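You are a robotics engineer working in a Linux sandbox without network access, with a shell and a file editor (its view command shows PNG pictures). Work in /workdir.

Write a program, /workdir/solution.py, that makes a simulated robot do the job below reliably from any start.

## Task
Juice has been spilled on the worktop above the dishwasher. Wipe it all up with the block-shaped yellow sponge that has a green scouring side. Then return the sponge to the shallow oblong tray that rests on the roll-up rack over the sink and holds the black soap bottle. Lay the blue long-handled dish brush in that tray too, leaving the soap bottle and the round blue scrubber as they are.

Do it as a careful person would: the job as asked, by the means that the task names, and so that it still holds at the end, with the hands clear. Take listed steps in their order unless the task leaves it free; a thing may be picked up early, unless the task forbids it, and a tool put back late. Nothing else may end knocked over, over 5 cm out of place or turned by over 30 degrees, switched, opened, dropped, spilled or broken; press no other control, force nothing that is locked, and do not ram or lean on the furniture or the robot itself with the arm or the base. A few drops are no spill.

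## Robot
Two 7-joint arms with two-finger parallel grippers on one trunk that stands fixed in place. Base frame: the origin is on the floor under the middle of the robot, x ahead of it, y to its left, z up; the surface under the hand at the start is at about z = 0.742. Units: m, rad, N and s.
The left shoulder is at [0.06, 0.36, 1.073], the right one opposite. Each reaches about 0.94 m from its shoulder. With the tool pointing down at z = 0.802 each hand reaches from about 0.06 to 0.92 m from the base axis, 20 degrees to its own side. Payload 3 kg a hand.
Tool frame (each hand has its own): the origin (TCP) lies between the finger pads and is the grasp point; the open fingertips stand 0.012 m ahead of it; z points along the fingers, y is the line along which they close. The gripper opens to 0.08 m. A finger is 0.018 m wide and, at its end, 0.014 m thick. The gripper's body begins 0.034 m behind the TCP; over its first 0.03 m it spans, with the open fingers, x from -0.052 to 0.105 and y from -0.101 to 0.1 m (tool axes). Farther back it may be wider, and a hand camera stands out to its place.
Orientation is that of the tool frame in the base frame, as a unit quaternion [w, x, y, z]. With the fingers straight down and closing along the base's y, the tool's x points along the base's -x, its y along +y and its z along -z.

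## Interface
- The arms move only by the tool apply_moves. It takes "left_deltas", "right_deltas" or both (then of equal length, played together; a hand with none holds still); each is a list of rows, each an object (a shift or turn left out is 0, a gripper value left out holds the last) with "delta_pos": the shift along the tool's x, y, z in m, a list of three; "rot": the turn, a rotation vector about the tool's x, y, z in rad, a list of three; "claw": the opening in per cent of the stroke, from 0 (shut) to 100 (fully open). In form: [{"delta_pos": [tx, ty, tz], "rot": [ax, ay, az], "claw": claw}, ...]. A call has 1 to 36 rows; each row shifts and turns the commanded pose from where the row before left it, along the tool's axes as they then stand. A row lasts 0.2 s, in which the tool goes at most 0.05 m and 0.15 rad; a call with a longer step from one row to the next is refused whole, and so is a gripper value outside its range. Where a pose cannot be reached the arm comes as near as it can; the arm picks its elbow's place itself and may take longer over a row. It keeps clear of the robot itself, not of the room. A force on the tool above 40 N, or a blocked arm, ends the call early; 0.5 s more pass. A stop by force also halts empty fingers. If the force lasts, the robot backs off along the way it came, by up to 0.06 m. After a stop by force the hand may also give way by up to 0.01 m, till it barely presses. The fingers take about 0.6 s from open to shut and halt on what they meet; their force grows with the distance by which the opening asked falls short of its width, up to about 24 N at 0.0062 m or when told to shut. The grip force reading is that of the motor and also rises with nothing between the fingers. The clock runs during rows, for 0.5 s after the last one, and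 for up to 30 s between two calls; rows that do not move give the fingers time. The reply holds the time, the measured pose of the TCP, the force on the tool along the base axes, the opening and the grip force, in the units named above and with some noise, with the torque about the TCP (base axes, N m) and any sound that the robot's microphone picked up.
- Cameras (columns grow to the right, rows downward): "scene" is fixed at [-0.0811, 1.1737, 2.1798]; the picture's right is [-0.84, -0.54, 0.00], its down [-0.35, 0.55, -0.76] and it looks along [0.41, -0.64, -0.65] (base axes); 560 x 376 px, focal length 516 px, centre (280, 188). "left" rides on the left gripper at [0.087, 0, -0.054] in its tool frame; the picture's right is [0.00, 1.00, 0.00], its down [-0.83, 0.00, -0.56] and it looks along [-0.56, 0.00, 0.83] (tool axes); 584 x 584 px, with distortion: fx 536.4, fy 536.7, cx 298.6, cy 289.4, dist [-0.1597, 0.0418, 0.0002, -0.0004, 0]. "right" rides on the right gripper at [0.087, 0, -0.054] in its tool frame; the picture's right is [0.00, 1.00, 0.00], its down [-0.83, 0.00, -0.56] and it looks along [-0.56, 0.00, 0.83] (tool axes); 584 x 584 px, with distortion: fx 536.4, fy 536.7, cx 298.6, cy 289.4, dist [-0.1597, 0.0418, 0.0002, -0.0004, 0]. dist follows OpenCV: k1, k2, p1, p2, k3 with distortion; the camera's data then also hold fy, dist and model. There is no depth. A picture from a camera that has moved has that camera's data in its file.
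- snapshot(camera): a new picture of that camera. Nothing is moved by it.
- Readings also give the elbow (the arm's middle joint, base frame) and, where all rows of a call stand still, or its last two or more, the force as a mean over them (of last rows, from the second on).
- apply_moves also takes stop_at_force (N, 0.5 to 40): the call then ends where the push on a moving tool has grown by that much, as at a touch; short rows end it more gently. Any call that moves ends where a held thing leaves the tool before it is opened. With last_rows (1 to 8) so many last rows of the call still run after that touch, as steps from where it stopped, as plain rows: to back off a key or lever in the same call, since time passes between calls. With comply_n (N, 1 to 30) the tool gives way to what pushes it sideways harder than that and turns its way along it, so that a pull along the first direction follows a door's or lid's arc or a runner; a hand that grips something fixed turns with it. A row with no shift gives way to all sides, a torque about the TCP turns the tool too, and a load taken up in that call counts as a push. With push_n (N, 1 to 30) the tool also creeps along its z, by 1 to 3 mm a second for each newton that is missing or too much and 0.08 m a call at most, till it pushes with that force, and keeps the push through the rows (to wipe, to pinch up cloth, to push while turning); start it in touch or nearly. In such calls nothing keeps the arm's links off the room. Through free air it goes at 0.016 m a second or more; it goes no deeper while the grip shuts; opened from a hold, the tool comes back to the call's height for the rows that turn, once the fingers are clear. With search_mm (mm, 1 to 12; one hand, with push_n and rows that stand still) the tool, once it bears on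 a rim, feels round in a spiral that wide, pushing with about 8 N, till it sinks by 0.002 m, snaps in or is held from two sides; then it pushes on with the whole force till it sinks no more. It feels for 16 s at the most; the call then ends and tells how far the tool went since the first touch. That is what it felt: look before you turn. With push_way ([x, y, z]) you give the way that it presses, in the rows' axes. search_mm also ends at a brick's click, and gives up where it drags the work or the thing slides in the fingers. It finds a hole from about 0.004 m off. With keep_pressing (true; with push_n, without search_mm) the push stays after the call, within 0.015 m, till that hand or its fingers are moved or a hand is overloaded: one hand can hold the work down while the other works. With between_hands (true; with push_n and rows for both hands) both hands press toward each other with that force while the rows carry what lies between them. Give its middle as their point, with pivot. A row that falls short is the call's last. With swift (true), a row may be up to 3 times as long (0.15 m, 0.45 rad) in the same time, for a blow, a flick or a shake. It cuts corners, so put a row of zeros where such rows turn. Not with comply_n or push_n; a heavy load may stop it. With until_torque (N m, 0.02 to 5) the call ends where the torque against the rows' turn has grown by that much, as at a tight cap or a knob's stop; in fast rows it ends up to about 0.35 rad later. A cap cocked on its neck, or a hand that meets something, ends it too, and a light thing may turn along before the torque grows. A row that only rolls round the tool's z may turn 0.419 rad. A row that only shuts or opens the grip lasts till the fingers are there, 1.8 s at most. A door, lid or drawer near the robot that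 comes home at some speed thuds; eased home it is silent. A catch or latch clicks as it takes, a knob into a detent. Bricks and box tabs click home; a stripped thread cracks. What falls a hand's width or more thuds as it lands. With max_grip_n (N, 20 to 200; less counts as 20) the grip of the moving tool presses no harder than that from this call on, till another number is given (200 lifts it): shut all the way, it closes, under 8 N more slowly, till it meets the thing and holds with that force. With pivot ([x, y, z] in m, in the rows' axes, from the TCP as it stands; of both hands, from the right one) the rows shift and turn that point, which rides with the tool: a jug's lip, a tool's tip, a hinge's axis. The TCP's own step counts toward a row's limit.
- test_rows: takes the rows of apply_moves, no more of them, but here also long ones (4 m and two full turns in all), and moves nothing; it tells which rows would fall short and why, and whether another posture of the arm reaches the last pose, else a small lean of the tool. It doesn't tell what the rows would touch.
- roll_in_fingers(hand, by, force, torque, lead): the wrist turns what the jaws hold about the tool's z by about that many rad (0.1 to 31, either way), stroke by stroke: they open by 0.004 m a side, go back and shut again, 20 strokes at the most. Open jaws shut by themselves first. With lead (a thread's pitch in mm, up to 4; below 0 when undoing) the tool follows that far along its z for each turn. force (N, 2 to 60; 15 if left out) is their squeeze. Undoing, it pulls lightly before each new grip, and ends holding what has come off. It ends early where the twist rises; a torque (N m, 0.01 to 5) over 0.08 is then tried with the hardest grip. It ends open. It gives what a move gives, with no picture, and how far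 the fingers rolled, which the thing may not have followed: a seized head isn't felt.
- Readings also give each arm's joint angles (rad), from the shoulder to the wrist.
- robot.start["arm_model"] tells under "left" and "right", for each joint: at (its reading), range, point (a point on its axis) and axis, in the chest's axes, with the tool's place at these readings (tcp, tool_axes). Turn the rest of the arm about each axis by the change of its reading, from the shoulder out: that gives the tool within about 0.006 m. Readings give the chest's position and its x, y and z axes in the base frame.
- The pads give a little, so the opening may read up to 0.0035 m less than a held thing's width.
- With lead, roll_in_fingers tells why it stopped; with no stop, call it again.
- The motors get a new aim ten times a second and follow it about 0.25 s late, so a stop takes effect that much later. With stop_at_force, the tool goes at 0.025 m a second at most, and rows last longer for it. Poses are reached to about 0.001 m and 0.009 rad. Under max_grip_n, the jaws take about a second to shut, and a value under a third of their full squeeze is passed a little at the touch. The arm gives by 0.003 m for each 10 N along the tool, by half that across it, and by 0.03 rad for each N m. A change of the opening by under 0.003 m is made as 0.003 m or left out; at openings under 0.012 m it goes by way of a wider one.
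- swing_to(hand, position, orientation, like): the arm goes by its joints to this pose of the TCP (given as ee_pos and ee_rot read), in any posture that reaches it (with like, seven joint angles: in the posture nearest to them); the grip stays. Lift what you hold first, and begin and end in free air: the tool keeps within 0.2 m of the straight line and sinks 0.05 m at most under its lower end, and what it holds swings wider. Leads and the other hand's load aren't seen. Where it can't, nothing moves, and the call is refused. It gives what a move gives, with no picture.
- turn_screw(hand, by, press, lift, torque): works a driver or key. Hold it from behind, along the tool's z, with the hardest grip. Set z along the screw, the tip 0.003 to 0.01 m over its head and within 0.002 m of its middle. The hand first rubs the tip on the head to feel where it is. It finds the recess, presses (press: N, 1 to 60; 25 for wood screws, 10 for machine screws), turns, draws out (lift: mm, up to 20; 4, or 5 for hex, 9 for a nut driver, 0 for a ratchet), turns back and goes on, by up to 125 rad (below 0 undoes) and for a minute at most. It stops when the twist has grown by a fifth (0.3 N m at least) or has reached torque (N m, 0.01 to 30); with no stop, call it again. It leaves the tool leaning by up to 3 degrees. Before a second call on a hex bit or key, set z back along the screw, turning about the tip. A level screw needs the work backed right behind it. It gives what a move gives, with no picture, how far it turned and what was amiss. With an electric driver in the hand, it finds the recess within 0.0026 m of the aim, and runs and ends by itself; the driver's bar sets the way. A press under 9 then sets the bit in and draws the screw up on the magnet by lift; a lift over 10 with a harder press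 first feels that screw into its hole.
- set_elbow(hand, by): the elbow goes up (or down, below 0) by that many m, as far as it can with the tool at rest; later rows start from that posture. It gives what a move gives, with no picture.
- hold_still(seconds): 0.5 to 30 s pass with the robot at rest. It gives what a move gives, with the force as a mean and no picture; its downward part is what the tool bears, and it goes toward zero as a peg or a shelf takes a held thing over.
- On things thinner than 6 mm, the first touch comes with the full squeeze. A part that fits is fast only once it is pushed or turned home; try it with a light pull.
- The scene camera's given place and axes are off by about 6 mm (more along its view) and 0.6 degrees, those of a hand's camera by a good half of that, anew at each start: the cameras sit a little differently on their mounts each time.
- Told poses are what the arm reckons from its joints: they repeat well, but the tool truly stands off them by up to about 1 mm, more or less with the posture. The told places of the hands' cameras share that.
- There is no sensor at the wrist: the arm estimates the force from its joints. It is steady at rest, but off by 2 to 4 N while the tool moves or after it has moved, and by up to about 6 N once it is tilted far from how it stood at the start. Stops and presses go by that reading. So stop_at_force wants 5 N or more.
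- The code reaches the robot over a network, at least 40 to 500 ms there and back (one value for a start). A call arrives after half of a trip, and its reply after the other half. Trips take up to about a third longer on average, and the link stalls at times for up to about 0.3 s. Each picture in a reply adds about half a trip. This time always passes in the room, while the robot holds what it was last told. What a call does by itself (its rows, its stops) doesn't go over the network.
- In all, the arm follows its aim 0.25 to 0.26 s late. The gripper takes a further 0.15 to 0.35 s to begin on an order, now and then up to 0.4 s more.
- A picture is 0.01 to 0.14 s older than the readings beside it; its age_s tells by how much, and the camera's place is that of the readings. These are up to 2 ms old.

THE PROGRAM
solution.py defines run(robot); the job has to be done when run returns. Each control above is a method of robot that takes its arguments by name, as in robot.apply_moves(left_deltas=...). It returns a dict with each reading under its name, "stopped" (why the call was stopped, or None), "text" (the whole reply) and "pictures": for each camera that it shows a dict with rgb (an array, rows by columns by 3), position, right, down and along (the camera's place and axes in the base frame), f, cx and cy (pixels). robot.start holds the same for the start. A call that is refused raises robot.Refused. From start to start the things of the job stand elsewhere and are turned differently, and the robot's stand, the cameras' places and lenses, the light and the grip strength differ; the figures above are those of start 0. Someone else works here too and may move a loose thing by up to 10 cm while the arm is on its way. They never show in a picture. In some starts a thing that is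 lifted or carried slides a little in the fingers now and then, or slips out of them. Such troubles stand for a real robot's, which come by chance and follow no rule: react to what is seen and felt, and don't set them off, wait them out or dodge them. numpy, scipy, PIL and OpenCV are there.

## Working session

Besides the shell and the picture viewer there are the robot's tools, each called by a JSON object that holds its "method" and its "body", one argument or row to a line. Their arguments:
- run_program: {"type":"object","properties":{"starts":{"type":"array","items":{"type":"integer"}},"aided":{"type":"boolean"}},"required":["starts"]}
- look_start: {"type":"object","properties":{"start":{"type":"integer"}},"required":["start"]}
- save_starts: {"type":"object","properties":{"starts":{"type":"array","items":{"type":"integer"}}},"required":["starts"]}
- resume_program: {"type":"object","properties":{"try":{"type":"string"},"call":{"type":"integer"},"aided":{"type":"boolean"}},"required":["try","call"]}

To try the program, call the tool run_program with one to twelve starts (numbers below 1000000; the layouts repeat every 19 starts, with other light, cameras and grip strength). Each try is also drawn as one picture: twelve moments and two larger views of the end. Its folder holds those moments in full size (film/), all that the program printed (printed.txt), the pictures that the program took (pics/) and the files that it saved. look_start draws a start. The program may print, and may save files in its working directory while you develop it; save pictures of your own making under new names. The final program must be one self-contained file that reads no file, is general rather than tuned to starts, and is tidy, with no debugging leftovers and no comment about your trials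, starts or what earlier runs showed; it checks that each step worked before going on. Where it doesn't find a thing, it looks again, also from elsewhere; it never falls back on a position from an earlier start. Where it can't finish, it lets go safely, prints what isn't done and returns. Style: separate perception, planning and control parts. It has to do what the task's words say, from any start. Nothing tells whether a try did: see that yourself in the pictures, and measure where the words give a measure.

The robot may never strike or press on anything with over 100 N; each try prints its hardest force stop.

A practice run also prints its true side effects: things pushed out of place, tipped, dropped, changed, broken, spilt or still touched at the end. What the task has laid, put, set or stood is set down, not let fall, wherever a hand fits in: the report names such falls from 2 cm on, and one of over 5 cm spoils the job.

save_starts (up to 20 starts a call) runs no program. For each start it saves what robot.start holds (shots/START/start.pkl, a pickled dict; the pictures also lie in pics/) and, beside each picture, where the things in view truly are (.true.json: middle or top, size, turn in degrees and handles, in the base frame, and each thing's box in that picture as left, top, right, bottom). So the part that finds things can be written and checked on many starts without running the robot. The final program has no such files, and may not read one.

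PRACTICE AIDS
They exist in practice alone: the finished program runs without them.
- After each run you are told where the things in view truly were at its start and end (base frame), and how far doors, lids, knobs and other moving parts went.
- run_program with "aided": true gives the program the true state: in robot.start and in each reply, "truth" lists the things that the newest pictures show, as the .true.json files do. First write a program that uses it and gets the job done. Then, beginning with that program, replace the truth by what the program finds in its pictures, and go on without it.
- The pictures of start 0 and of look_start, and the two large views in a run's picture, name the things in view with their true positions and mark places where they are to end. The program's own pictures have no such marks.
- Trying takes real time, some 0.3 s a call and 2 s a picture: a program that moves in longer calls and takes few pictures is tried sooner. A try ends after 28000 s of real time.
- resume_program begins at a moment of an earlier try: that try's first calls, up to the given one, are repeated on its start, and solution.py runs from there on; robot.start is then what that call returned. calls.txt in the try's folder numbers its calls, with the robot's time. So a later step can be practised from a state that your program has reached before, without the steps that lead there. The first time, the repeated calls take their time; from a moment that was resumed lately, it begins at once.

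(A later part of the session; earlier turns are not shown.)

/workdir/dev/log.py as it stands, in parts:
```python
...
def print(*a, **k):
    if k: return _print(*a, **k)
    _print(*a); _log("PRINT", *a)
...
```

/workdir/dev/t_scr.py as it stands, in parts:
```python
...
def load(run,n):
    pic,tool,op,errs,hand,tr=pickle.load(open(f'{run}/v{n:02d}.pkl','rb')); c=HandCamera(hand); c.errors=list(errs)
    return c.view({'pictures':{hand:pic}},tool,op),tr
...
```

```bash
cd /workdir; grep -v "look " runs/016_start208/log.txt | cut -c1-200 | awk '/PLAN dish/{f=1} f' | head -150
```

```text
 136.2 PLAN dish brush left site [0.007 0.    0.046] tilt/yaw [ 0.     0.507 -1.621] goal [ 0.623 -0.248  0.932] -5 cost 3.4 strokes 0
 140.9    mv r 8  [0.4207, -0.4405, 1.1941] F [0.5, 0.4, 0.8] w 0.0797 0.0 
 144.3    mv l 14  [0.7055, 0.1827, 1.0378] F [1.2, 0.8, 0.9] w 0.0797 0.0 
 144.3   fit dish brush m 0.80 at [0.71  0.224 0.948] yaw 87 tilt 0 bottom 0.9153 ERR [ 0.2 -0.4 -0. ] yaw 0.3
 146.5    mv l 6  [0.7077, 0.2095, 0.9917] F [0.5, -0.7, 1.0] w 0.0797 0.1 
 146.5   fit dish brush m 0.81 at [0.711 0.223 0.948] yaw 87 tilt 0 bottom 0.9153 ERR [ 0.2 -1.  -0. ] yaw 0.4
 149.1    mv l 4 {'stop_at_force': 10} [0.7083, 0.2262, 0.9606] F [1.1, -0.8, 1.7] w 0.0797 0.0 
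 151.1    mv l 1  [0.7082, 0.2262, 0.9607] F [1.7, -0.8, 1.6] w 0.0478 11.6 
 151.9    mv l 1  [0.7082, 0.2262, 0.9607] F [1.7, -0.8, 1.6] w 0.0478 11.7 
 151.9   fit dish brush m 0.76 at [0.708 0.227 0.939] yaw 87 tilt 0 bottom 0.9063 ERR [-1.   2.8 -9.2] yaw 1.2
 153.8    mv l 4  [0.7083, 0.2255, 1.0207] F [2.3, 0.4, 0.0] w 0.0478 11.6 
 153.8 HAS_SLID False
 156.3    mv l 23  [0.63, 0.0467, 1.0212] F [2.4, 0.9, 2.1] w 0.0437 0.1 stopped in row 9 (left hand): the held thing left the tool; the commanded pose is now the measured one
 156.3 PRINT trying again: the left arm was stopped in row 9 (left hand): the held thing left the tool; the commanded pose is now the measured one
 157.4    mv l 1  [0.6305, 0.0464, 1.0214] F [2.5, 0.4, 1.3] w 0.0738 0.1 
 158.2    mv l 1  [0.6306, 0.0467, 1.0214] F [2.5, 0.5, 1.3] w 0.0738 0.0 
 160.3    mv l 7  [0.6024, 0.0128, 1.0995] F [3.0, -0.3, 0.9] w 0.0738 0.0 
 161.5    mv l 1  [0.6025, 0.0129, 1.0996] F [3.0, -0.4, 0.8] w 0.0797 0.0 
 162.3    mv l 1  [0.6024, 0.0128, 1.0995] F [3.1, -0.4, 0.8] w 0.0797 0.1 
 165.6    mv l 13  [0.6198, 0.161, 1.1293] F [-0.5, -1.2, 0.3] w 0.0797 0.0 
 167.9    mv l 7  [0.5959, 0.1032, 1.1302] F [0.0, -0.2, 0.6] w 0.0797 0.0 
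 167.9   measure dish brush m 0.76 at [0.555 0.263 0.936] yaw 5 tilt 93 bottom 0.9088 ERR [ 6.5  3.  -5.2] yaw -5.2
 175.1    mv l 5  [0.5519, 0.2516, 1.1292] F [0.2, -0.9, 1.6] w 0.0797 0.1 
 177.4    mv l 7  [0.5628, 0.3131, 1.1296] F [-0.4, -1.6, 0.2] w 0.0797 0.0 
 177.4   measure dish brush m 0.87 at [0.546 0.26  0.939] yaw 4 tilt 93 bottom 0.9116 ERR [-2.6 -1.1 -0.7] yaw -6.0
 177.4   settle dish brush m 0.86 at [0.545 0.26  0.941] yaw 4 tilt 93 bottom 0.9147 ERR [-3.4 -0.8  1.4] yaw -5.9
 177.4 PLAN dish brush right site [0.047 0.004 0.049] tilt/yaw [-0.15   0.     3.213] goal [ 0.618 -0.215  0.961] -8 cost 6.6 strokes 0
 185.1    mv l 6  [0.42, 0.4401, 1.1934] F [-0.3, -1.4, 0.5] w 0.0797 0.1 
 190.9    mv r 25  [0.5905, 0.2334, 1.0284] F [0.0, 0.2, 0.1] w 0.0797 0.1 
 190.9   fit dish brush m 0.84 at [0.55  0.26  0.941] yaw 4 tilt 93 bottom 0.9147 ERR [ 1.4 -0.7  1.4] yaw -5.9
 193.0    mv r 6  [0.5897, 0.2413, 0.9745] F [-0.8, 0.9, 0.1] w 0.0797 0.0 
 193.0   fit dish brush m 0.84 at [0.55  0.261 0.941] yaw 4 tilt 93 bottom 0.9147 ERR [2.2 0.4 1.4] yaw -6.0
 195.6    mv r 4 {'stop_at_force': 10} [0.5899, 0.2468, 0.9385] F [0.6, 0.6, 0.3] w 0.0797 0.1 
 197.1    mv r 1  [0.5899, 0.2467, 0.9386] F [0.6, 0.8, 0.3] w 0.0146 9.6 
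 197.9    mv r 1  [0.5899, 0.2467, 0.9386] F [0.4, 0.7, 0.4] w 0.0146 9.9 
 197.9   fit dish brush m 0.78 at [0.545 0.259 0.943] yaw 4 tilt 93 bottom 0.9165 ERR [-3.  -2.3  3.2] yaw -5.9
 199.6    mv r 3  [0.5893, 0.2465, 0.9864] F [0.1, 0.5, 1.3] w 0.0146 9.3 
 199.6 HAS_SLID False
 202.6    mv r 23  [0.564, -0.0154, 0.9867] F [-0.1, 1.3, -0.8] w 0.0117 0.0 stopped in row 11 (right hand): the held thing left the tool; the commanded pose is now the measured one
 202.6 PRINT trying again: the right arm was stopped in row 11 (right hand): the held thing left the tool; the commanded pose is now the measured one
 204.0    mv r 1  [0.564, -0.0154, 0.9867] F [-0.3, 1.2, -0.9] w 0.0745 0.1 
 204.9    mv r 1  [0.564, -0.0154, 0.9867] F [-0.3, 1.2, -0.9] w 0.0745 0.0 
 206.9    mv r 7  [0.5625, -0.0292, 1.0762] F [-1.1, 0.3, 0.6] w 0.0745 0.2 
 207.9    mv r 1  [0.5624, -0.0292, 1.0763] F [-1.1, 0.2, 0.6] w 0.0801 0.0 
 208.8    mv r 1  [0.5624, -0.0291, 1.0763] F [-1.1, 0.2, 0.5] w 0.0801 0.0 
 212.8    mv r 17  [0.5546, -0.0665, 1.1294] F [-0.3, 1.6, -1.6] w 0.0801 0.0 
 215.1    mv r 7  [0.5182, -0.0135, 1.1298] F [-1.0, 2.1, -0.5] w 0.0801 0.0 
 215.1   measure dish brush m 0.86 at [ 0.526 -0.021  0.94 ] yaw 30 tilt 156 bottom 0.9125 ERR [-1.2 -1.  -0.1] yaw 3.1
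 215.1   settle dish brush m 0.85 at [ 0.525 -0.021  0.943] yaw 30 tilt 154 bottom 0.9147 ERR [-1.6 -1.  -1. ] yaw 3.3
 215.1 PLAN dish brush right site [0.005 0.    0.02 ] tilt/yaw [0.431 0.308 0.883] goal [0.593 0.004 0.973] 0 cost 8.5 strokes 0
 221.8    mv r 8  [0.5762, -0.0282, 1.0317] F [0.0, 0.7, 0.2] w 0.0801 0.1 
 221.8   fit dish brush m 0.71 at [ 0.528 -0.021  0.943] yaw 31 tilt 154 bottom 0.9147 ERR [ 0.9  0.3 -1. ] yaw 4.2
 224.0    mv r 6  [0.5481, -0.0256, 0.9837] F [0.8, 1.3, -0.3] w 0.0801 0.0 
 224.0   fit dish brush m 0.76 at [ 0.524 -0.024  0.943] yaw 38 tilt 154 bottom 0.9147 ERR [-8.5  5.3 -1. ] yaw 11.1
 226.6    mv r 4 {'stop_at_force': 10} [0.531, -0.0245, 0.9549] F [1.0, 2.0, -0.2] w 0.0801 0.1 
 228.5    mv r 1  [0.531, -0.0245, 0.9548] F [1.4, 1.9, -0.4] w 0.0481 7.6 
 229.3    mv r 1  [0.531, -0.0245, 0.9548] F [1.4, 1.9, -0.4] w 0.0481 7.4 
 230.3    mv r 1  [0.531, -0.0245, 0.9548] F [1.4, 1.9, -0.3] w 0.0478 19.5 
 231.2    mv r 1  [0.531, -0.0245, 0.9548] F [1.4, 1.9, -0.4] w 0.0478 19.1 
 231.2   fit dish brush m 0.79 at [ 0.526 -0.021  0.943] yaw 30 tilt 154 bottom 0.9157 ERR [-2.1 -0.4  0. ] yaw 2.2
 232.8    mv r 3  [0.5316, -0.0246, 0.9835] F [-1.9, 0.5, -1.0] w 0.0478 19.1 
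 232.8 HAS_SLID False
 235.6    mv r 9  [0.5948, 0.0138, 0.9843] F [-1.0, 2.1, 0.0] w 0.0478 19.1 
 235.6   fit dish brush m 0.90 at [0.591 0.02  0.972] yaw 0 tilt 154 bottom 0.9447 ERR [-2.2  1.3 -0. ] yaw 2.2
 235.6 HAS_SLID False
 237.0    mv r 2  [0.5957, 0.012, 0.9706] F [2.4, 0.6, -0.2] w 0.0478 19.2 
 237.0   fit dish brush m 0.92 at [0.592 0.018 0.959] yaw 0 tilt 154 bottom 0.9305 ERR [-2.3  0.4 -0.2] yaw 2.2
 237.0 HAS_SLID False
 240.3    mv r 15 {'stop_at_force': 6.0} [0.5968, 0.0124, 0.9547] F [1.3, 1.7, 0.4] w 0.0478 19.5 stopped in row 11 (right hand): the force on the tool changed by as much as was asked; the commanded p
 241.6    mv r 1  [0.5968, 0.0124, 0.9546] F [1.2, 1.6, 0.2] w 0.0738 0.0 
 242.4    mv r 1  [0.5967, 0.0124, 0.9547] F [1.3, 1.6, 0.1] w 0.0738 0.0 
 244.4    mv r 7  [0.6344, -0.0137, 1.0321] F [-0.1, 0.3, 0.5] w 0.0738 0.1 
 245.5    mv r 1  [0.6344, -0.0136, 1.0321] F [0.0, 0.3, 0.6] w 0.0797 0.0 
 246.3    mv r 1  [0.6344, -0.0136, 1.0321] F [0.0, 0.3, 0.6] w 0.0797 0.1 
 248.2    mv r 6  [0.5908, 0.0052, 1.1302] F [-0.6, 1.1, -0.5] w 0.0797 0.1 
 250.5    mv r 7  [0.6239, -0.0479, 1.1299] F [-0.3, 0.1, -0.4] w 0.0797 0.1 
 250.5   measure dish brush m 0.84 at [0.594 0.018 0.94 ] yaw -0 tilt 158 bottom 0.9123 ERR [-1.3  0.1 -0.8] yaw 2.0
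 250.5   settle dish brush m 0.81 at [0.594 0.018 0.943] yaw 1 tilt 154 bottom 0.9147 ERR [-2.  -0.1 -1. ] yaw 2.5
 250.5 PLAN dish brush right site [0.005 0.    0.02 ] tilt/yaw [-0.419 -0.287  2.839] goal [ 0.618 -0.256  0.99 ] -5 cost 5.2 strokes 0
 262.4    mv r 16  [0.6091, -0.0302, 1.0319] F [1.1, 1.3, 1.5] w 0.0797 0.2 
 262.4   fit dish brush m 0.73 at [0.596 0.016 0.943] yaw 0 tilt 154 bottom 0.9147 ERR [ 0.8 -2.2 -1. ] yaw 2.4
 264.6    mv r 6  [0.6018, -0.0038, 0.9848] F [-0.2, 1.2, 0.4] w 0.0797 0.2 
 264.6   fit dish brush m 0.79 at [0.598 0.016 0.943] yaw 0 tilt 154 bottom 0.9147 ERR [ 2.8 -2.1 -1. ] yaw 2.0
 267.1    mv r 4 {'stop_at_force': 10} [0.5967, 0.0121, 0.9543] F [0.9, 1.8, 0.8] w 0.0797 0.0 
 268.4    mv r 1  [0.5967, 0.0121, 0.9542] F [0.8, 1.8, 0.8] w 0.0481 5.8 
 269.2    mv r 1  [0.5967, 0.0121, 0.9542] F [0.7, 1.9, 0.8] w 0.0481 5.4 
 270.8    mv r 1  [0.5967, 0.0121, 0.9543] F [0.8, 1.9, 0.7] w 0.0478 19.6 
 271.6    mv r 1  [0.5967, 0.0121, 0.9543] F [0.8, 1.9, 0.8] w 0.0478 19.3 
 271.6   fit dish brush m 0.77 at [0.593 0.019 0.94 ] yaw 1 tilt 154 bottom 0.9118 ERR [-2.7  1.7 -3.9] yaw 2.6
 273.9    mv r 3  [0.5969, 0.0125, 1.0014] F [-0.3, 1.6, 0.3] w 0.0502 20.6 
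 273.9   fit dish brush m 0.48 at [0.593 0.02  0.987] yaw 1 tilt 154 bottom 0.9586 ERR [ 13.5 -11.8  30.9] yaw -6.4
 273.9 HAS_SLID False
 275.9    mv r 4  [0.537, 0.0114, 1.0006] F [0.1, 2.4, 1.5] w 0.0502 19.6 
 275.9 HAS_SLID False
 279.9    mv r 13  [0.5014, -0.2619, 1.0011] F [-1.1, 7.2, 1.1] w 0.0474 19.1 
 279.9   fit dish brush m 0.26 at [ 0.501 -0.269  1.013] yaw -4 tilt 153 bottom 0.9846 ERR [ 51.2 -79.5  38.8] yaw -49.4
 279.9 PRINT trying again: the dish brush has left the fingers
 282.2    mv r 3  [0.5022, -0.2628, 0.9758] F [0.8, 1.3, 0.0] w 0.0456 10.8 
 283.5    mv r 4  [0.4514, -0.2626, 0.9746] F [1.3, 1.9, 0.2] w 0.0401 1.3 stopped in row 3 (right hand): the held thing left the tool; the commanded pose is now the measured one
 283.5 PRINT while setting down: the right arm was stopped in row 3 (right hand): the held thing left the tool; the commanded pose is now the measured one
 284.5    mv r 1  [0.4516, -0.2625, 0.9748] F [2.6, 1.7, 0.5] w 0.0741 0.0 
 285.4    mv r 1  [0.4516, -0.2625, 0.9748] F [2.6, 1.7, 0.5] w 0.0741 0.0 
 287.4    mv r 7  [0.46, -0.3065, 1.0524] F [0.6, 1.5, -0.1] w 0.0741 0.1 
 288.6    mv r 1  [0.46, -0.3064, 1.0524] F [0.6, 1.4, -0.1] w 0.0801 0.1 
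 289.5    mv r 1  [0.46, -0.3064, 1.0524] F [0.5, 1.4, 0.0] w 0.0801 0.0 
 293.7    mv r 18  [0.4608, -0.3224, 1.1442] F [0.3, -1.4, -1.4] w 0.0801 0.1 
 296.0    mv r 7  [0.4496, -0.2604, 1.1422] F [-0.4, -0.2, -1.7] w 0.0801 0.0 
 296.0   measure dish brush m 0.68 at [ 0.779 -0.232  0.947] yaw 8 tilt 174 bottom 0.9186 ERR [421.8 -69.1  13.2] yaw -26.7
 304.4    mv r 8  [0.7407, -0.1952, 1.1264] F [0.4, 0.0, -0.4] w 0.0801 0.1 
 306.7    mv r 7  [0.757, -0.2849, 1.1276] F [0.5, 0.3, 0.7] w 0.0801 0.1 
 306.7   measure dish brush m 0.64 at [ 0.766 -0.236  0.958] yaw 24 tilt 72 bottom 0.8755 ERR [392.9 -49.3 -11.8] yaw -11.4
 306.7   settle dish brush m 0.64 at [ 0.766 -0.236  0.958] yaw 24 tilt 72 bottom 0.8755 ERR [392.9 -49.3 -11.8] yaw -11.4
 314.7    mv r 5  [0.6255, -0.2713, 1.1759] F [0.4, -1.1, -1.8] w 0.0801 0.2 
 316.9    mv r 7  [0.6041, -0.1855, 1.1772] F [-0.7, -0.4, -0.8] w 0.0801 0.1 
 316.9   measure scrubber m 0.94 at [ 0.773 -0.206  0.974] yaw 123 tilt 6 bottom 0.9286
 316.9   settle scrubber m 0.90 at [ 0.773 -0.206  0.972] yaw 117 tilt 0 bottom 0.9323
 316.9 MEASURE_TRAY (True, array([ 0.757, -0.227,  0.932]), np.float64(8.3), array([ 0.773, -0.206,  0.932]), array([ 0.864, -0.221,  0.932]), [np.float64(0.9152875025625302), np.float64(0.91419974134
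 321.3    mv r 3  [0.5724, -0.1692, 1.1479] F [-1.9, -0.3, -0.5] w 0.0801 0.1 
 323.6    mv r 7  [0.5915, -0.2302, 1.1469] F [-1.0, -0.1, -0.9] w 0.0801 0.2 
 323.6   measure sponge m 0.98 at [ 0.65  -0.207  0.946] yaw 7 tilt 0 bottom 0.9315 ERR [-0.8 -0.1 -0.4] yaw -84.8
 323.6   settle sponge m 0.98 at [ 0.65  -0.207  0.946] yaw 7 tilt 0 bottom 0.9323 ERR [-1.  -0.1  0.3] yaw -84.8
 327.1    mv r 8  [0.4867, 0.0364, 1.1087] F [-0.8, -0.2, -0.5] w 0.0801 0.1 
 329.4    mv r 7  [0.444, 0.081, 1.1107] F [-0.4, -0.4, -0.1] w 0.0801 0.0 
 329.4 LOOK_FOR_JUICE (0.0, None)
 333.0    mv r 13  [0.4206, -0.4407, 1.1934] F [-0.1, 1.2, -1.7] w 0.0801 0.1 
 333.0 PRINT done: the juice is wiped up, the sponge and the brush lie in the tray
```

View /workdir/runs/016_start208/film.png

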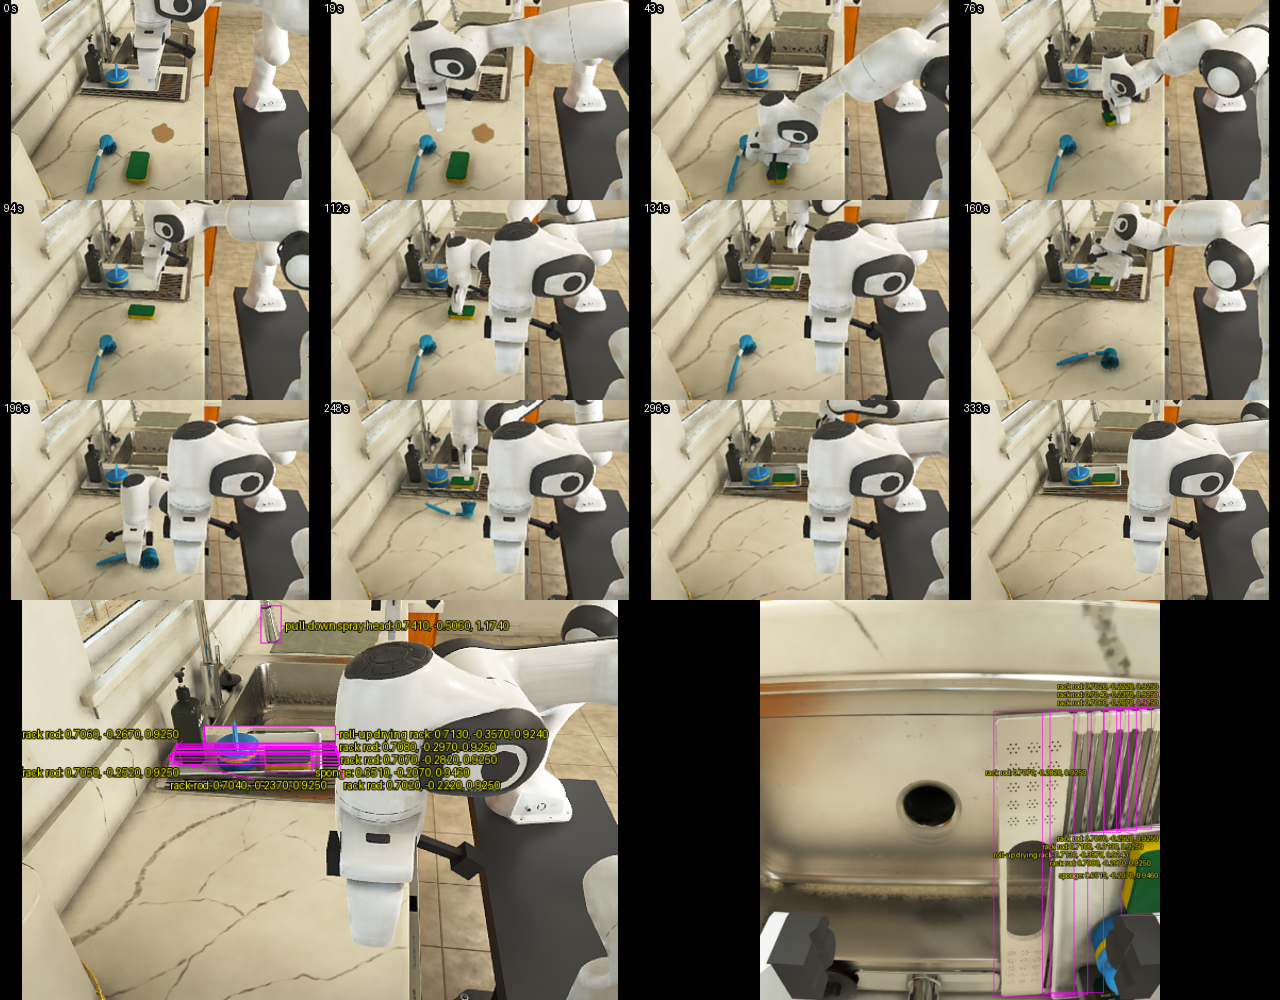

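```bash
cd /workdir; cat > dev/slips.py <<'E'
import sys,re,glob
for f in sorted(sum((glob.glob(a+'/log.txt') for a in sys.argv[1:]),[])):
    L=[l.rstrip() for l in open(f)]
    out=[]
    for i,l in enumerate(L):
        m=re.search(r'PLAN (dish brush|sponge) (\w+) site \[(.*?)\] tilt/yaw \[(.*?)\]',l)
        if m and m[1]!='sponge':
            j=i+1; g=None; res='ok'; t0=None; last=None
            while j<len(L) and 'PLAN' not in L[j]:
                mm=re.search(r'^\s*(\S+)\s+mv . (\d+) .*?\[(.*?)\] F .* w (\S+) (\S+)',L[j])
                if mm and mm[2]!='1' and float(mm[5])>3 and g is None: g=(mm[4],mm[5])
                if mm and mm[2]=='1' and float(mm[5])>3 and g is None: t0=float(mm[1]); g0=(mm[4],mm[5])
                if 'left the tool' in L[j] and mm and float(mm[5])<2 and res=='ok': res='SLIP %.1fs tcp [%s]'%(float(mm[1])-t0,mm[3])
                if 'HAS_SLID True' in L[j] and res=='ok': res='slid'
                m2=re.search(r'settle dish brush m \S+ at \[(.*?)\] yaw (\S+) tilt (\S+)',L[j])
                if m2 and res.startswith('SLIP') and '->' not in res: res+=' -> [%s] yaw %s tilt %s'%m2.groups()
                j+=1
            print(f[5:17],m[2][0],'site',m[3].split()[0],m[3].split()[2],'tilt',' '.join('%.2f'%float(x) for x in m[4].split()),g0 if t0 else '',res)
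E
python3 dev/slips.py 'runs/01[2356]_*'
```

```text
013_start135 l site 0.007 0.046 tilt -0.00 -0.06 1.61 ('0.0475', '14.1') ok
013_start140 l site 0.007 0.046 tilt 0.00 -0.09 -0.21 ('0.0474', '15.0') ok
013_start140 r site 0.007 0.046 tilt 0.05 -0.07 0.58 ('0.0477', '15.0') ok
013_start143 r site 0.007 0.046 tilt -0.00 -0.06 0.98 ('0.0478', '12.7') ok
013_start144 l site 0.07 0.051 tilt 0.46 -0.28 -0.83 ('0.0146', '14.7') SLIP 2.9s tcp [0.863, 0.1848, 0.9946] -> [0.911 0.146 0.947] yaw 122 tilt 0
013_start144 l site 0.07 0.051 tilt 0.30 -0.14 -1.04 ('0.0146', '13.0') ok
013_start144 r site 0.007 0.046 tilt 0.05 -0.07 0.57 ('0.0475', '16.9') SLIP 1.6s tcp [0.6217, 0.0672, 1.02] -> [0.625 0.048 0.947] yaw 3 tilt 0
013_start144 r site 0.007 0.046 tilt 0.05 -0.07 0.64 ('0.0475', '16.6') SLIP 1.4s tcp [0.6283, 0.0476, 1.0193] -> [0.62  0.051 0.947] yaw -1 tilt 0
013_start144 r site 0.007 0.046 tilt 0.05 -0.07 0.57 ('0.0475', '16.5') ok
013_start148 l site 0.007 0.046 tilt 0.00 -0.51 -0.23 ('0.0475', '14.6') ok
013_start148 r site 0.007 0.046 tilt 0.03 -0.06 0.30 ('0.0476', '14.5') ok
015_start172 l site 0.007 0.046 tilt -0.07 -0.39 -0.18 ('0.0473', '26.9') ok
015_start174 l site 0.007 0.046 tilt -0.07 -0.39 -2.13 ('0.0475', '16.0') SLIP 2.0s tcp [0.6954, 0.2643, 1.0061] -> [0.74  0.27  0.947] yaw -76 tilt 0
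015_start174 l site 0.007 0.046 tilt 0.00 -0.06 -1.33 ('0.0475', '15.2') ok
015_start174 r site 0.007 0.046 tilt 0.05 -0.07 0.59 ('0.0475', '15.6') SLIP 4.0s tcp [0.5769, 0.0037, 1.0055] -> [ 0.621 -0.013  0.947] yaw 2 tilt 0
015_start174 r site 0.007 0.046 tilt 0.05 -0.07 0.62 ('0.0475', '15.7') ok
015_start179 l site 0.007 0.046 tilt -0.07 -0.24 -0.36 ('0.0477', '12.4') ok
015_start180 l site 0.007 0.046 tilt -0.07 -0.39 -0.50 ('0.0476', '16.0') ok
015_start183 r site 0.007 0.046 tilt 0.05 0.23 3.12 ('0.0477', '12.5') slid
015_start185 r site 0.007 0.046 tilt 0.00 0.06 1.31 ('0.0472', '26.6') ok
015_start187 r site 0.007 0.046 tilt 0.05 -0.07 1.32 ('0.0476', '14.4') ok
015_start188 r site 0.007 0.046 tilt 0.07 -0.24 0.57 ('0.0478', '15.9') ok
016_start190 l site 0.007 0.046 tilt -0.00 -0.21 0.37 ('0.0479', '12.1') ok
016_start191 l site 0.007 0.046 tilt -0.07 -0.39 -0.19 ('0.0475', '19.5') ok
016_start192 l site 0.007 0.046 tilt 0.00 -0.06 1.61 ('0.0476', '16.9') SLIP 1.7s tcp [0.6383, 0.388, 1.0206] -> [0.646 0.382 0.947] yaw 91 tilt 0
016_start192 l site 0.007 0.046 tilt -0.00 -0.06 1.59 ('0.0476', '17.0') SLIP 1.6s tcp [0.6458, 0.3859, 1.0209] -> [0.658 0.382 0.947] yaw 93 tilt 0
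016_start192 l site 0.007 0.046 tilt 0.00 -0.06 1.62 ('0.0476', '17.0') ok
016_start193 l site 0.007 0.046 tilt -0.07 -0.39 -2.13 ('0.0479', '13.3') SLIP 1.9s tcp [0.6974, 0.2649, 1.0212] -> [0.884 0.258 0.941] yaw -111 tilt 93
016_start194 l site 0.007 0.046 tilt -0.00 -0.06 -0.87 ('0.0476', '24.2') ok
016_start195 l site 0.007 0.046 tilt 0.00 -0.06 -1.02 ('0.0477', '15.6') SLIP 3.9s tcp [0.5814, 0.1908, 1.0178] -> [0.624 0.153 0.939] yaw -52 tilt 93
016_start195 r site 0.047 0.049 tilt 0.00 0.00 -0.90 ('0.0147', '10.8') ok
016_start196 l site 0.007 0.046 tilt -0.00 -0.51 -0.15 ('0.0475', '21.1') ok
016_start196 r site 0.007 0.046 tilt 0.05 -0.07 0.61 ('0.0475', '19.0') ok
016_start197 l site 0.007 0.046 tilt 0.00 -0.09 -0.21 ('0.0473', '23.4') SLIP 2.3s tcp [0.827, 0.2766, 0.9918] -> [0.827 0.273 0.948] yaw 178 tilt 0
016_start197 l site 0.007 0.046 tilt 0.00 -0.09 -0.04 ('0.0473', '23.6') SLIP 5.8s tcp [0.7805, 0.1933, 0.9913] -> [0.809 0.242 0.942] yaw 162 tilt 93
016_start197 l site 0.005 0.029 tilt 0.07 -0.11 -0.40 ('0.0586', '32.2') ok
016_start197 l site 0.005 0.029 tilt 0.07 -0.11 -0.08 ('0.0586', '36.1') ok
016_start197 l site 0.005 0.029 tilt 0.07 -0.11 -0.08 ('0.0586', '36.2') ok
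016_start197 l site 0.005 0.029 tilt 0.07 -0.11 -0.09 ('0.0586', '36.0') ok
016_start197 l site 0.005 0.029 tilt 0.07 -0.11 -0.08 ('0.0586', '36.0') ok
016_start197 l site 0.005 0.029 tilt 0.07 -0.11 -0.10 ('0.0587', '36.0') SLIP 2.3s tcp [0.8011, 0.2629, 0.9725] -> [0.808 0.266 0.942] yaw 179 tilt 93
016_start197 l site 0.005 0.029 tilt 0.07 -0.11 -0.10 ('0.0586', '36.2') ok
016_start197 l site 0.005 0.029 tilt 0.07 -0.11 -0.10 ('0.0586', '32.2') ok
016_start198 l site 0.007 0.046 tilt -0.00 -0.21 0.52 ('0.0475', '22.7') ok
016_start199 r site 0.007 0.046 tilt 0.03 -0.51 0.69  ok
016_start199 r site 0.007 0.046 tilt 0.03 -0.51 0.69 ('0.0472', '18.5') ok
016_start203 r site 0.007 0.046 tilt 0.05 -0.22 1.27 ('0.0477', '13.2') ok
016_start208 l site 0.007 0.046 tilt 0.00 0.51 -1.62 ('0.0478', '11.7') SLIP 4.4s tcp [0.63, 0.0467, 1.0212] -> [0.545 0.26  0.941] yaw 4 tilt 93
016_start208 r site 0.047 0.049 tilt -0.15 0.00 3.21 ('0.0146', '9.9') SLIP 4.7s tcp [0.564, -0.0154, 0.9867] -> [ 0.525 -0.021  0.943] yaw 30 tilt 154
016_start208 r site 0.005 0.02 tilt 0.43 0.31 0.88 ('0.0478', '19.1') ok
016_start208 r site 0.005 0.02 tilt -0.42 -0.29 2.84 ('0.0478', '19.3') SLIP 11.9s tcp [0.4514, -0.2626, 0.9746] -> [ 0.766 -0.236  0.958] yaw 24 tilt 72
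```

```bash
cd /workdir; for s in 193 197 199; do echo "== $s"; grep -E "PLAN|PRINT|settle dish|measure dish" runs/016_start$s/log.txt | cut -c1-170; done
```

```text
== 193
  21.5   measure dish brush m 0.88 at [0.694 0.269 0.95 ] yaw -72 tilt 0 bottom 0.9169 ERR [-1.8  2.3  1.4] yaw 0.3
  21.5   settle dish brush m 0.87 at [0.696 0.269 0.947] yaw -72 tilt 0 bottom 0.9141 ERR [-0.1  2.1 -1.2] yaw 0.4
  27.1 PLAN sponge left site [0.    0.    0.011] tilt/yaw [ 0.    -0.15  -1.535] goal [0.591 0.017 0.929] -150 cost 2.6 strokes 6
 103.2 PLAN sponge right site [0.    0.    0.007] tilt/yaw [0.    0.    0.535] goal [ 0.649 -0.18   0.945] -179 cost 1.5 strokes 0
 138.4 PLAN dish brush left site [0.007 0.    0.046] tilt/yaw [-0.075 -0.391 -2.134] goal [ 0.618 -0.252  0.931] -5 cost 3.8 strokes 0
 156.6 PRINT trying again: the left arm was stopped in row 4 (left hand): the held thing left the tool; the commanded pose is now the measured one
 167.9   measure dish brush m 0.85 at [0.881 0.258 0.943] yaw -110 tilt 94 bottom 0.9143 ERR [-1.3  1.2  1.2] yaw -3.6
 175.3   measure dish brush m 0.87 at [0.885 0.258 0.941] yaw -111 tilt 93 bottom 0.9144 ERR [-0.6  2.2  0.9] yaw -5.4
 175.3   settle dish brush m 0.86 at [0.884 0.258 0.941] yaw -111 tilt 93 bottom 0.9146 ERR [-0.8  2.2  1.2] yaw -5.5
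 175.3 PLAN sponge right site [0.    0.    0.007] tilt/yaw [0.    0.    0.024] goal [0.711 0.017 0.929] -150 cost 3.3 strokes 0
 218.8 PRINT giving up: there is no safe way to move the dish brush
 224.0 PRINT not done: laying the sponge in the tray; laying the dish brush in the tray
== 197
  25.5   measure dish brush m 0.85 at [0.832 0.275 0.947] yaw 168 tilt 2 bottom 0.9120 ERR [-0.1 -0.7 -2.3] yaw -0.3
  25.5   settle dish brush m 0.83 at [0.831 0.275 0.949] yaw 168 tilt 0 bottom 0.9162 ERR [-1.7 -0.1  0.9] yaw -0.1
  31.9 PLAN sponge left site [0.    0.    0.007] tilt/yaw [ 0.     0.    -1.533] goal [0.624 0.017 0.929] 180 cost 2.1 strokes 6
 112.6 PLAN sponge right site [0.    0.    0.007] tilt/yaw [0.    0.    0.016] goal [ 0.646 -0.183  0.947] 1 cost 1.3 strokes 0
 152.1 PLAN dish brush left site [0.007 0.    0.046] tilt/yaw [ 0.    -0.093 -0.212] goal [0.681 0.015 0.915] 30 cost 4.3 strokes 0
 171.2 PRINT trying again: the left arm was stopped in row 3 (left hand): the held thing left the tool; the commanded pose is now the measured one
 182.9   measure dish brush m 0.85 at [0.828 0.273 0.947] yaw 178 tilt 2 bottom 0.9117 ERR [-0.4 -0.  -2.5] yaw -0.1
 182.9   settle dish brush m 0.84 at [0.827 0.273 0.948] yaw 178 tilt 0 bottom 0.9154 ERR [-1.5 -0.4  0.1] yaw -0.0
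 182.9 PLAN dish brush left site [0.007 0.    0.046] tilt/yaw [ 0.    -0.093 -0.035] goal [0.681 0.015 0.915] 30 cost 4.3 strokes 0
 201.9 PRINT trying again: the left arm was stopped in row 12 (left hand): the held thing left the tool; the commanded pose is now the measured one
 213.6   measure dish brush m 0.86 at [0.813 0.242 0.937] yaw 163 tilt 94 bottom 0.9108 ERR [ 0.1 -0.4 -2.2] yaw 6.5
 213.6   settle dish brush m 0.83 at [0.809 0.242 0.942] yaw 162 tilt 93 bottom 0.9154 ERR [-3.8  1.2  2. ] yaw 5.5
 213.6 PLAN dish brush left site [0.005 0.    0.029] tilt/yaw [ 0.07  -0.114 -0.395] goal [0.807 0.29  0.944] 180 cost 11.9 strokes 0
 250.8   measure dish brush m 0.85 at [0.809 0.258 0.936] yaw -178 tilt 92 bottom 0.9083 ERR [ 1.1 -0.9 -2.9] yaw 6.6
 250.8   settle dish brush m 0.82 at [0.804 0.258 0.942] yaw -179 tilt 93 bottom 0.9154 ERR [-4.1  0.5  2. ] yaw 5.5
 250.8 PLAN dish brush left site [0.005 0.    0.029] tilt/yaw [ 0.07  -0.114 -0.08 ] goal [0.807 0.29  0.944] 180 cost 13.3 strokes 0
 286.9   measure dish brush m 0.85 at [0.809 0.258 0.936] yaw -178 tilt 94 bottom 0.9102 ERR [ 0.6 -0.2 -1.9] yaw 6.6
 286.9   settle dish brush m 0.82 at [0.804 0.258 0.942] yaw -179 tilt 93 bottom 0.9154 ERR [-4.1  1.4  2. ] yaw 5.8
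 286.9 PLAN dish brush left site [0.005 0.    0.029] tilt/yaw [ 0.07  -0.114 -0.076] goal [0.807 0.29  0.944] 180 cost 14.8 strokes 0
 321.9   measure dish brush m 0.85 at [0.809 0.258 0.936] yaw -179 tilt 92 bottom 0.9086 ERR [ 0.7 -0.8 -2.2] yaw 7.1
 321.9   settle dish brush m 0.83 at [0.804 0.258 0.942] yaw -180 tilt 93 bottom 0.9154 ERR [-4.3  0.7  2. ] yaw 6.2
 321.9 PLAN dish brush left site [0.005 0.    0.029] tilt/yaw [ 0.07  -0.114 -0.086] goal [0.807 0.29  0.944] 180 cost 16.3 strokes 0
 357.8   measure dish brush m 0.85 at [0.809 0.258 0.936] yaw -179 tilt 92 bottom 0.9082 ERR [ 1.1 -0.9 -2.6] yaw 6.5
 357.8   settle dish brush m 0.82 at [0.804 0.258 0.942] yaw -180 tilt 93 bottom 0.9154 ERR [-3.8  0.6  2. ] yaw 5.5
 357.8 PLAN dish brush left site [0.005 0.    0.029] tilt/yaw [ 0.07  -0.114 -0.081] goal [0.807 0.29  0.944] 180 cost 17.8 strokes 0
 393.8   measure dish brush m 0.85 at [0.808 0.258 0.936] yaw -179 tilt 94 bottom 0.9100 ERR [ 0.7 -0.5 -2.5] yaw 6.6
 393.8   settle dish brush m 0.82 at [0.803 0.259 0.942] yaw 180 tilt 93 bottom 0.9154 ERR [-4.1  1.   2. ] yaw 5.7
 393.8 PLAN dish brush left site [0.005 0.    0.029] tilt/yaw [ 0.07  -0.114 -0.095] goal [0.807 0.29  0.944] 180 cost 19.3 strokes 0
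 410.9 PRINT trying again: the left arm was stopped in row 3 (left hand): the held thing left the tool; the commanded pose is now the measured one
 422.4   measure dish brush m 0.84 at [0.813 0.267 0.936] yaw -180 tilt 94 bottom 0.9098 ERR [ 0.1  0.5 -0.3] yaw 6.2
 422.4   settle dish brush m 0.82 at [0.808 0.266 0.942] yaw 179 tilt 93 bottom 0.9154 ERR [-4.3  1.4  2. ] yaw 5.3
 422.4 PLAN dish brush left site [0.005 0.    0.029] tilt/yaw [ 0.07  -0.114 -0.101] goal [0.807 0.29  0.944] 180 cost 19.3 strokes 0
 462.9   measure dish brush m 0.85 at [0.808 0.259 0.936] yaw -180 tilt 93 bottom 0.9090 ERR [ 1.1 -1.1 -2.5] yaw 6.4
 462.9   settle dish brush m 0.82 at [0.803 0.259 0.942] yaw 179 tilt 93 bottom 0.9154 ERR [-3.4  0.3  2. ] yaw 5.4
 462.9 PLAN dish brush left site [0.005 0.    0.029] tilt/yaw [ 0.07  -0.114 -0.1  ] goal [0.807 0.29  0.944] 180 cost 20.8 strokes 0
 499.0   measure dish brush m 0.85 at [0.81  0.259 0.936] yaw -179 tilt 94 bottom 0.9097 ERR [ 1.  -0.8 -2.4] yaw 7.1
 499.0   settle dish brush m 0.82 at [0.805 0.259 0.942] yaw -180 tilt 93 bottom 0.9154 ERR [-3.5  0.6  2. ] yaw 6.3
 499.0 PRINT giving up: the dish brush could not be laid in the tray
 504.4 PRINT not done: laying the dish brush in the tray
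== 199
  21.0   measure dish brush m 0.88 at [0.728 0.191 0.949] yaw 22 tilt 3 bottom 0.9146 ERR [-2.4 -0.9 -0.1] yaw -0.5
  21.0   settle dish brush m 0.87 at [0.729 0.19  0.947] yaw 23 tilt 0 bottom 0.9139 ERR [-1.5 -1.6 -1.4] yaw -0.1
  26.5 PLAN sponge left site [0.    0.    0.007] tilt/yaw [ 0.     0.    -1.535] goal [0.622 0.017 0.929] 180 cost 2.3 strokes 6
  91.8 PLAN sponge right site [0.    0.    0.007] tilt/yaw [0.   0.   0.01] goal [ 0.645 -0.182  0.945] 1 cost 1.3 strokes 0
 123.7 PLAN dish brush right site [0.007 0.    0.046] tilt/yaw [ 0.029 -0.511  0.691] goal [ 0.622 -0.251  0.931] -6 cost 3.7 strokes 0
 130.9 PRINT trying again: the dish brush is not where it was
 143.2   measure dish brush m 0.88 at [0.728 0.19  0.948] yaw 23 tilt 2 bottom 0.9151 ERR [-2.2 -1.4 -0.1] yaw -0.1
 143.2   settle dish brush m 0.87 at [0.729 0.19  0.947] yaw 23 tilt 0 bottom 0.9147 ERR [-1.6 -1.6 -0.6] yaw -0.0
 143.2 PLAN dish brush right site [0.007 0.    0.046] tilt/yaw [ 0.029 -0.511  0.692] goal [ 0.622 -0.251  0.931] -6 cost 3.7 strokes 0
 183.4   measure dish brush m 0.86 at [ 0.63  -0.249  0.962] yaw -13 tilt 6 bottom 0.9306 ERR [-1.6  1.  -1.5] yaw -0.9
 183.4   settle dish brush m 0.86 at [ 0.63  -0.249  0.962] yaw -13 tilt 6 bottom 0.9306 ERR [-1.6  1.  -1.5] yaw -0.9
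 202.8 PRINT done: the juice is wiped up, the sponge and the brush lie in the tray
```

```bash
cd /workdir; cat dev/t_plan.py; cat dev/dump.py; ls shots | tr '\n' ' '; python3 - <<'E'
import json,glob
for s in range(19):
    T={}
    for f in glob.glob(f'shots/{s}/*.true.json')+glob.glob(f'shots/{s}/pics/*.true.json'):
        d=json.load(open(f))
        for t in (d['things'] if isinstance(d,dict) else d): T[t['name']]=t
    if s==0:
        for n in ('dish brush','sponge tray','pot scrubber','dish soap bottle','scrubber grip','sponge'): print(T.get(n))
    print(s,T['sponge']['centre'],T['dish brush']['centre'],T['dish brush'].get('yaw'))
E
```

```text
import sys,time; sys.path.insert(0,'dev')
from sheet import load,truth
exec(open('src/a_geometry.py').read()+open('src/b_perception.py').read()+open('src/c_planning.py').read())
np.set_printoptions(precision=3,suppress=True)
def world(s):
    d=load(s); t={x['name']:x for x in truth(s)}
    sp=np.array(t['sponge']['centre']); off=sp-[0.58,0.35,0.929]
    br=t['dish brush']; ya=np.radians(br['yaw'])+np.pi; head=np.array(br['centre'])-0.082*np.array([np.cos(ya),np.sin(ya),0])
    k=Kitchen(); k.tray=make_pose(off+[0.757,-0.153,0.932],turn('z',0.03)); k.scrubber=make_pose(off+[0.778,-0.138,0.932],turn('z',np.radians(-78)))
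    k.bottle=off+[0.892,-0.16,0.932]; k.towel_stand=off+[0.866,0.562,0.915]
    g=plane_grid(off+[0.524,0.165,0.915],(0.044,0.054),0.002).reshape(-1,3); k.juice=g[(((g-off-[0.524,0.165,0.915])[:,:2]/[0.044,0.054])**2).sum(1)<1]
    k.things={SPONGE:make_pose(sp,turn('z',np.radians(92))),BRUSH:BRUSH.resting(head[:2],turn('z',ya),0.915)}
    return k,Planner(k,{h:Reach(d,h) for h in HANDS}),off
def desc(P,k,p):
    if p is None: return 'NONE'
    G=p.grasp.pose; st=k.things[p.shape] if not p.strokes else p.strokes[-1]
    r=P.carry_route(p.hand,p.shape,np.linalg.inv(G),st@G,p.goal@G)
    c=P.reaches[p.hand].coordinates(k.things[p.shape]@G)
    intray=k.tray_overhang(p.goal[:3,3])<0
    g=transform(np.linalg.inv(k.tray),p.goal[:3,3])[:2] if intray else p.goal[:2,3]
    return '%s %s site %s tilt %s yaw %.1f -> %s %s %.0f cost %.1f lvl %.3f n%d'%(p.shape.name[:6],p.hand[0],G[[0,2],3],c[3:5].round(2),c[6],'TRAY' if intray else 'top',g,np.degrees(heading(p.goal)),p.cost,p.shape.bottom(r[1]@np.linalg.inv(G))-0.915,len(r))
def simulate(k,P,verbose=True):
    out=[]; t0=time.time()
    p=P.wiping(k.juice)
    if p is None:
        p=P.out_of_the_way(BRUSH); out.append('aside '+desc(P,k,p))
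        if p is None: return False,out
        k.things[BRUSH]=p.goal; p=P.wiping(k.juice)
    out.append('wipe '+desc(P,k,p)+(' wyaw %.0f n%d'%(np.degrees(heading(p.strokes[0])),len(p.strokes)) if p else '')+' %.1fs'%(time.time()-t0))
    if p is None: return False,out
    k.things[SPONGE]=p.goal
    for sh in (SPONGE,BRUSH):
        for i in range(4):
            t0=time.time(); p=P.toward_tray(sh,i); out.append(desc(P,k,p)+' %.1fs'%(time.time()-t0))
            if p is None: return False,out
            k.things[sh]=p.goal
            if k.in_tray(sh): break
        else: return False,out
    return True,out
if __name__=='__main__':
    for s in map(int,sys.argv[1:]):
        k,P,off=world(s); ok,out=simulate(k,P); print(s,ok); print('\n'.join('   '+o for o in out))
import sys,pickle,cv2
sys.path.insert(0,'dev')
from mont import mont
run=sys.argv[1]; cols=int(sys.argv[2]); size=int(sys.argv[3]); fs=[]
for n in sys.argv[4:]:
    pic=pickle.load(open(f'runs/{run}/v{int(n):02d}.pkl','rb'))[0]; f=f'out/v{int(n):02d}.png'; cv2.imwrite(f,pic['rgb'][...,::-1]); fs.append(f)
mont(fs,'out/m.png',cols,size)
0 1 10 1000 1001 1002 1003 1004 1005 1006 1007 1008 1009 1010 1011 1012 1013 1014 1015 1016 1017 1018 1019 11 12 13 14 15 16 17 18 2 3 4 5 6 7 8 9 {'name': 'dish brush', 'centre': [0.769, 0.334, 0.94], 'size': [0.216, 0.054, 0.064], 'yaw': -159.0, 'tilt': 6, 'foot_top_z': [0.896, 0.984], 'box': [234, 181, 375, 415]}
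None
{'name': 'pot scrubber', 'centre': [0.778, -0.138, 0.953], 'corners': [[0.815, -0.174, 0.939], [0.814, -0.101, 0.94], [0.741, -0.102, 0.94], [0.742, -0.175, 0.939]], 'top_z': 0.972}
None
{'name': 'scrubber grip', 'centre': [0.778, -0.138, 1.0], 'size': [0.108, 0.108, 0.056], 'yaw': -78.0, 'tilt': 0, 'foot_top_z': [0.972, 1.028]}
{'name': 'sponge', 'centre': [0.58, 0.35, 0.929], 'corners': [[0.611, 0.3, 0.939], [0.607, 0.402, 0.939], [0.549, 0.4, 0.939], [0.553, 0.298, 0.939]], 'top_z': 0.943, 'box': [259, -15, 480, 126]}
0 [0.58, 0.35, 0.929] [0.769, 0.334, 0.94] -159.0
1 [0.58, 0.3, 0.929] [0.84, 0.295, 0.94] -139.0
2 [0.53, 0.4, 0.929] [0.637, 0.463, 0.94] -87.0
3 [0.58, 0.3, 0.929] [0.721, 0.193, 0.94] 108.0
4 [0.53, 0.4, 0.929] [0.681, 0.113, 0.94] 130.0
5 [0.53, 0.35, 0.929] [0.713, 0.136, 0.94] 121.0
6 [0.73, 0.35, 0.929] [0.99, 0.18, 0.94] 173.0
7 [0.58, 0.3, 0.929] [0.755, 0.291, 0.94] -12.0
8 [0.58, 0.35, 0.929] [0.759, 0.382, 0.94] -150.0
9 [0.58, 0.3, 0.929] [0.803, 0.223, 0.94] -157.0
10 [0.48, 0.35, 0.929] [0.672, 0.134, 0.94] -123.0
11 [0.73, 0.35, 0.929] [0.873, 0.206, 0.94] -43.0
12 [0.58, 0.3, 0.929] [0.742, 0.011, 0.94] -36.0
13 [0.48, 0.3, 0.929] [0.681, 0.233, 0.94] -140.0
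14 [0.53, 0.3, 0.929] [0.593, 0.028, 0.94] 74.0
15 [0.73, 0.35, 0.929] [0.98, 0.217, 0.94] 168.0
16 [0.58, 0.3, 0.929] [0.699, 0.094, 0.94] -138.0
17 [0.58, 0.3, 0.929] [0.839, -0.007, 0.94] 163.0
18 [0.58, 0.3, 0.929] [0.714, 0.303, 0.94] -93.0
```

```bash
cd /workdir; grep -A45 "143.2 PLAN" runs/016_start199/log.txt | cut -c1-190; grep -B8 "130.9 PRINT" runs/016_start199/log.txt | cut -c1-190
```

```text
 143.2 PLAN dish brush right site [0.007 0.    0.046] tilt/yaw [ 0.029 -0.511  0.692] goal [ 0.622 -0.251  0.931] -6 cost 3.7 strokes 0
 148.1    mv l 9  [0.4193, 0.4403, 1.1927] F [-0.4, -0.6, -0.9] w 0.08 0.0 
 152.4    mv r 17  [0.6986, 0.1611, 1.0383] F [0.3, -0.8, 2.4] w 0.08 0.0 
 152.4    look r v38
 152.4   fit dish brush m 0.89 at [0.726 0.189 0.947] yaw 30 tilt 0 bottom 0.9147 ERR [-8.2  6.4 -0.6] yaw 7.1
 154.4    mv r 6  [0.719, 0.1779, 0.991] F [0.5, -0.6, 1.1] w 0.08 0.0 
 154.4    look r v39
 154.4   fit dish brush m 0.91 at [0.726 0.188 0.947] yaw 47 tilt 0 bottom 0.9147 ERR [-23.2  23.6  -0.6] yaw 23.9
 156.9    mv r 4 {'stop_at_force': 10} [0.7297, 0.1906, 0.9598] F [1.0, 0.0, 1.5] w 0.08 0.1 
 158.7    mv r 1  [0.7297, 0.1906, 0.9598] F [1.1, 0.1, 1.5] w 0.0472 19.1 
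 159.4    mv r 1  [0.7297, 0.1906, 0.9598] F [1.1, 0.2, 1.5] w 0.0472 18.5 
 159.4    look r v40
 159.4   fit dish brush m 0.95 at [0.726 0.188 0.948] yaw 30 tilt 0 bottom 0.9149 ERR [-8.7  5.4 -0.5] yaw 6.8
 161.2    mv r 4  [0.7291, 0.1909, 1.0208] F [0.1, -0.9, -0.9] w 0.0472 18.7 
 161.2    look r v41
 161.2 HAS_SLID False
 166.5    mv r 23  [0.4307, -0.2518, 1.019] F [0.2, -0.6, 1.2] w 0.0472 18.6 
 166.5    look r v42
 166.5 HAS_SLID False
 169.1    mv r 9  [0.6286, -0.2525, 1.0201] F [-0.3, 0.4, 1.4] w 0.0472 18.9 
 169.1    look r v43
 169.1 HAS_SLID False
 170.4    mv r 3  [0.6288, -0.2517, 0.9928] F [0.8, -0.4, 0.4] w 0.0472 18.9 
 170.4    look r v44
 170.4 HAS_SLID False
 173.6    mv r 15 {'stop_at_force': 6.0} [0.6293, -0.252, 0.9761] F [-0.1, -0.7, 1.4] w 0.0472 18.8 stopped in row 12 (right hand): the force on the tool changed by as much as was asked; the
 174.8    mv r 1  [0.6293, -0.252, 0.976] F [-0.2, -0.3, 0.9] w 0.0745 0.1 
 175.6    mv r 1  [0.6293, -0.252, 0.9761] F [-0.3, -0.2, 0.8] w 0.0745 0.2 
 177.7    mv r 7  [0.5857, -0.2624, 1.054] F [0.6, -0.2, 1.5] w 0.0745 0.0 
 178.8    mv r 1  [0.5859, -0.2624, 1.054] F [0.6, -0.2, 1.5] w 0.08 0.1 
 179.6    mv r 1  [0.5859, -0.2624, 1.054] F [0.6, -0.3, 1.5] w 0.08 0.0 
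 181.4    mv r 6  [0.6237, -0.2401, 1.1472] F [0.2, 0.9, 1.4] w 0.08 0.0 
 181.4    look r v45
 183.4    mv r 7  [0.6338, -0.3017, 1.146] F [0.9, -1.3, 0.0] w 0.08 0.0 
 183.4    look r v46
 183.4   measure dish brush m 0.86 at [ 0.63  -0.249  0.962] yaw -13 tilt 6 bottom 0.9306 ERR [-1.6  1.  -1.5] yaw -0.9
 183.4   settle dish brush m 0.86 at [ 0.63  -0.249  0.962] yaw -13 tilt 6 bottom 0.9306 ERR [-1.6  1.  -1.5] yaw -0.9
 185.8    mv r 2  [0.6245, -0.2724, 1.1763] F [0.7, -1.1, 1.9] w 0.08 0.0 
 185.8    look r v47
 187.9    mv r 7  [0.6044, -0.1854, 1.1752] F [0.9, -1.2, 1.4] w 0.08 0.0 
 187.9    look r v48
 187.9   measure scrubber m 0.95 at [ 0.777 -0.19   0.97 ] yaw -66 tilt 5 bottom 0.9259
 187.9   settle scrubber m 0.94 at [ 0.777 -0.189  0.971] yaw -73 tilt 0 bottom 0.9309
 187.9 MEASURE_TRAY (True, array([ 0.757, -0.204,  0.931]), np.float64(1.1), array([ 0.777, -0.189,  0.931]), array([ 0.882, -0.213,  0.931]), [np.float64(0.9139208363164962), np.float64(0.9
 192.0    mv r 3  [0.5644, -0.1732, 1.1464] F [0.7, -0.5, 1.3] w 0.08 0.0 
 192.0    look r v49
 123.7   settle sponge m 0.98 at [ 0.645 -0.182  0.946] yaw 1 tilt 0 bottom 0.9317 ERR [-0.6 -0.6 -0.3] yaw 88.7
 123.7 PLAN dish brush right site [0.007 0.    0.046] tilt/yaw [ 0.029 -0.511  0.691] goal [ 0.622 -0.251  0.931] -6 cost 3.7 strokes 0
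 128.9    mv r 11  [0.6989, 0.1616, 1.0387] F [0.5, -0.4, 1.6] w 0.08 0.1 
 128.9    look r v34
 128.9   fit dish brush m 0.88 at [0.727 0.189 0.947] yaw 30 tilt 0 bottom 0.9139 ERR [-7.8  6.9 -1.4] yaw 7.4
 130.9    mv r 6  [0.72, 0.1772, 0.9905] F [0.7, -1.3, 2.3] w 0.08 0.0 
 130.9    look r v35
 130.9   fit dish brush m 0.91 at [0.727 0.188 0.947] yaw 51 tilt 0 bottom 0.9139 ERR [-26.6  27.6  -1.4] yaw 27.9
 130.9 PRINT trying again: the dish brush is not where it was
```

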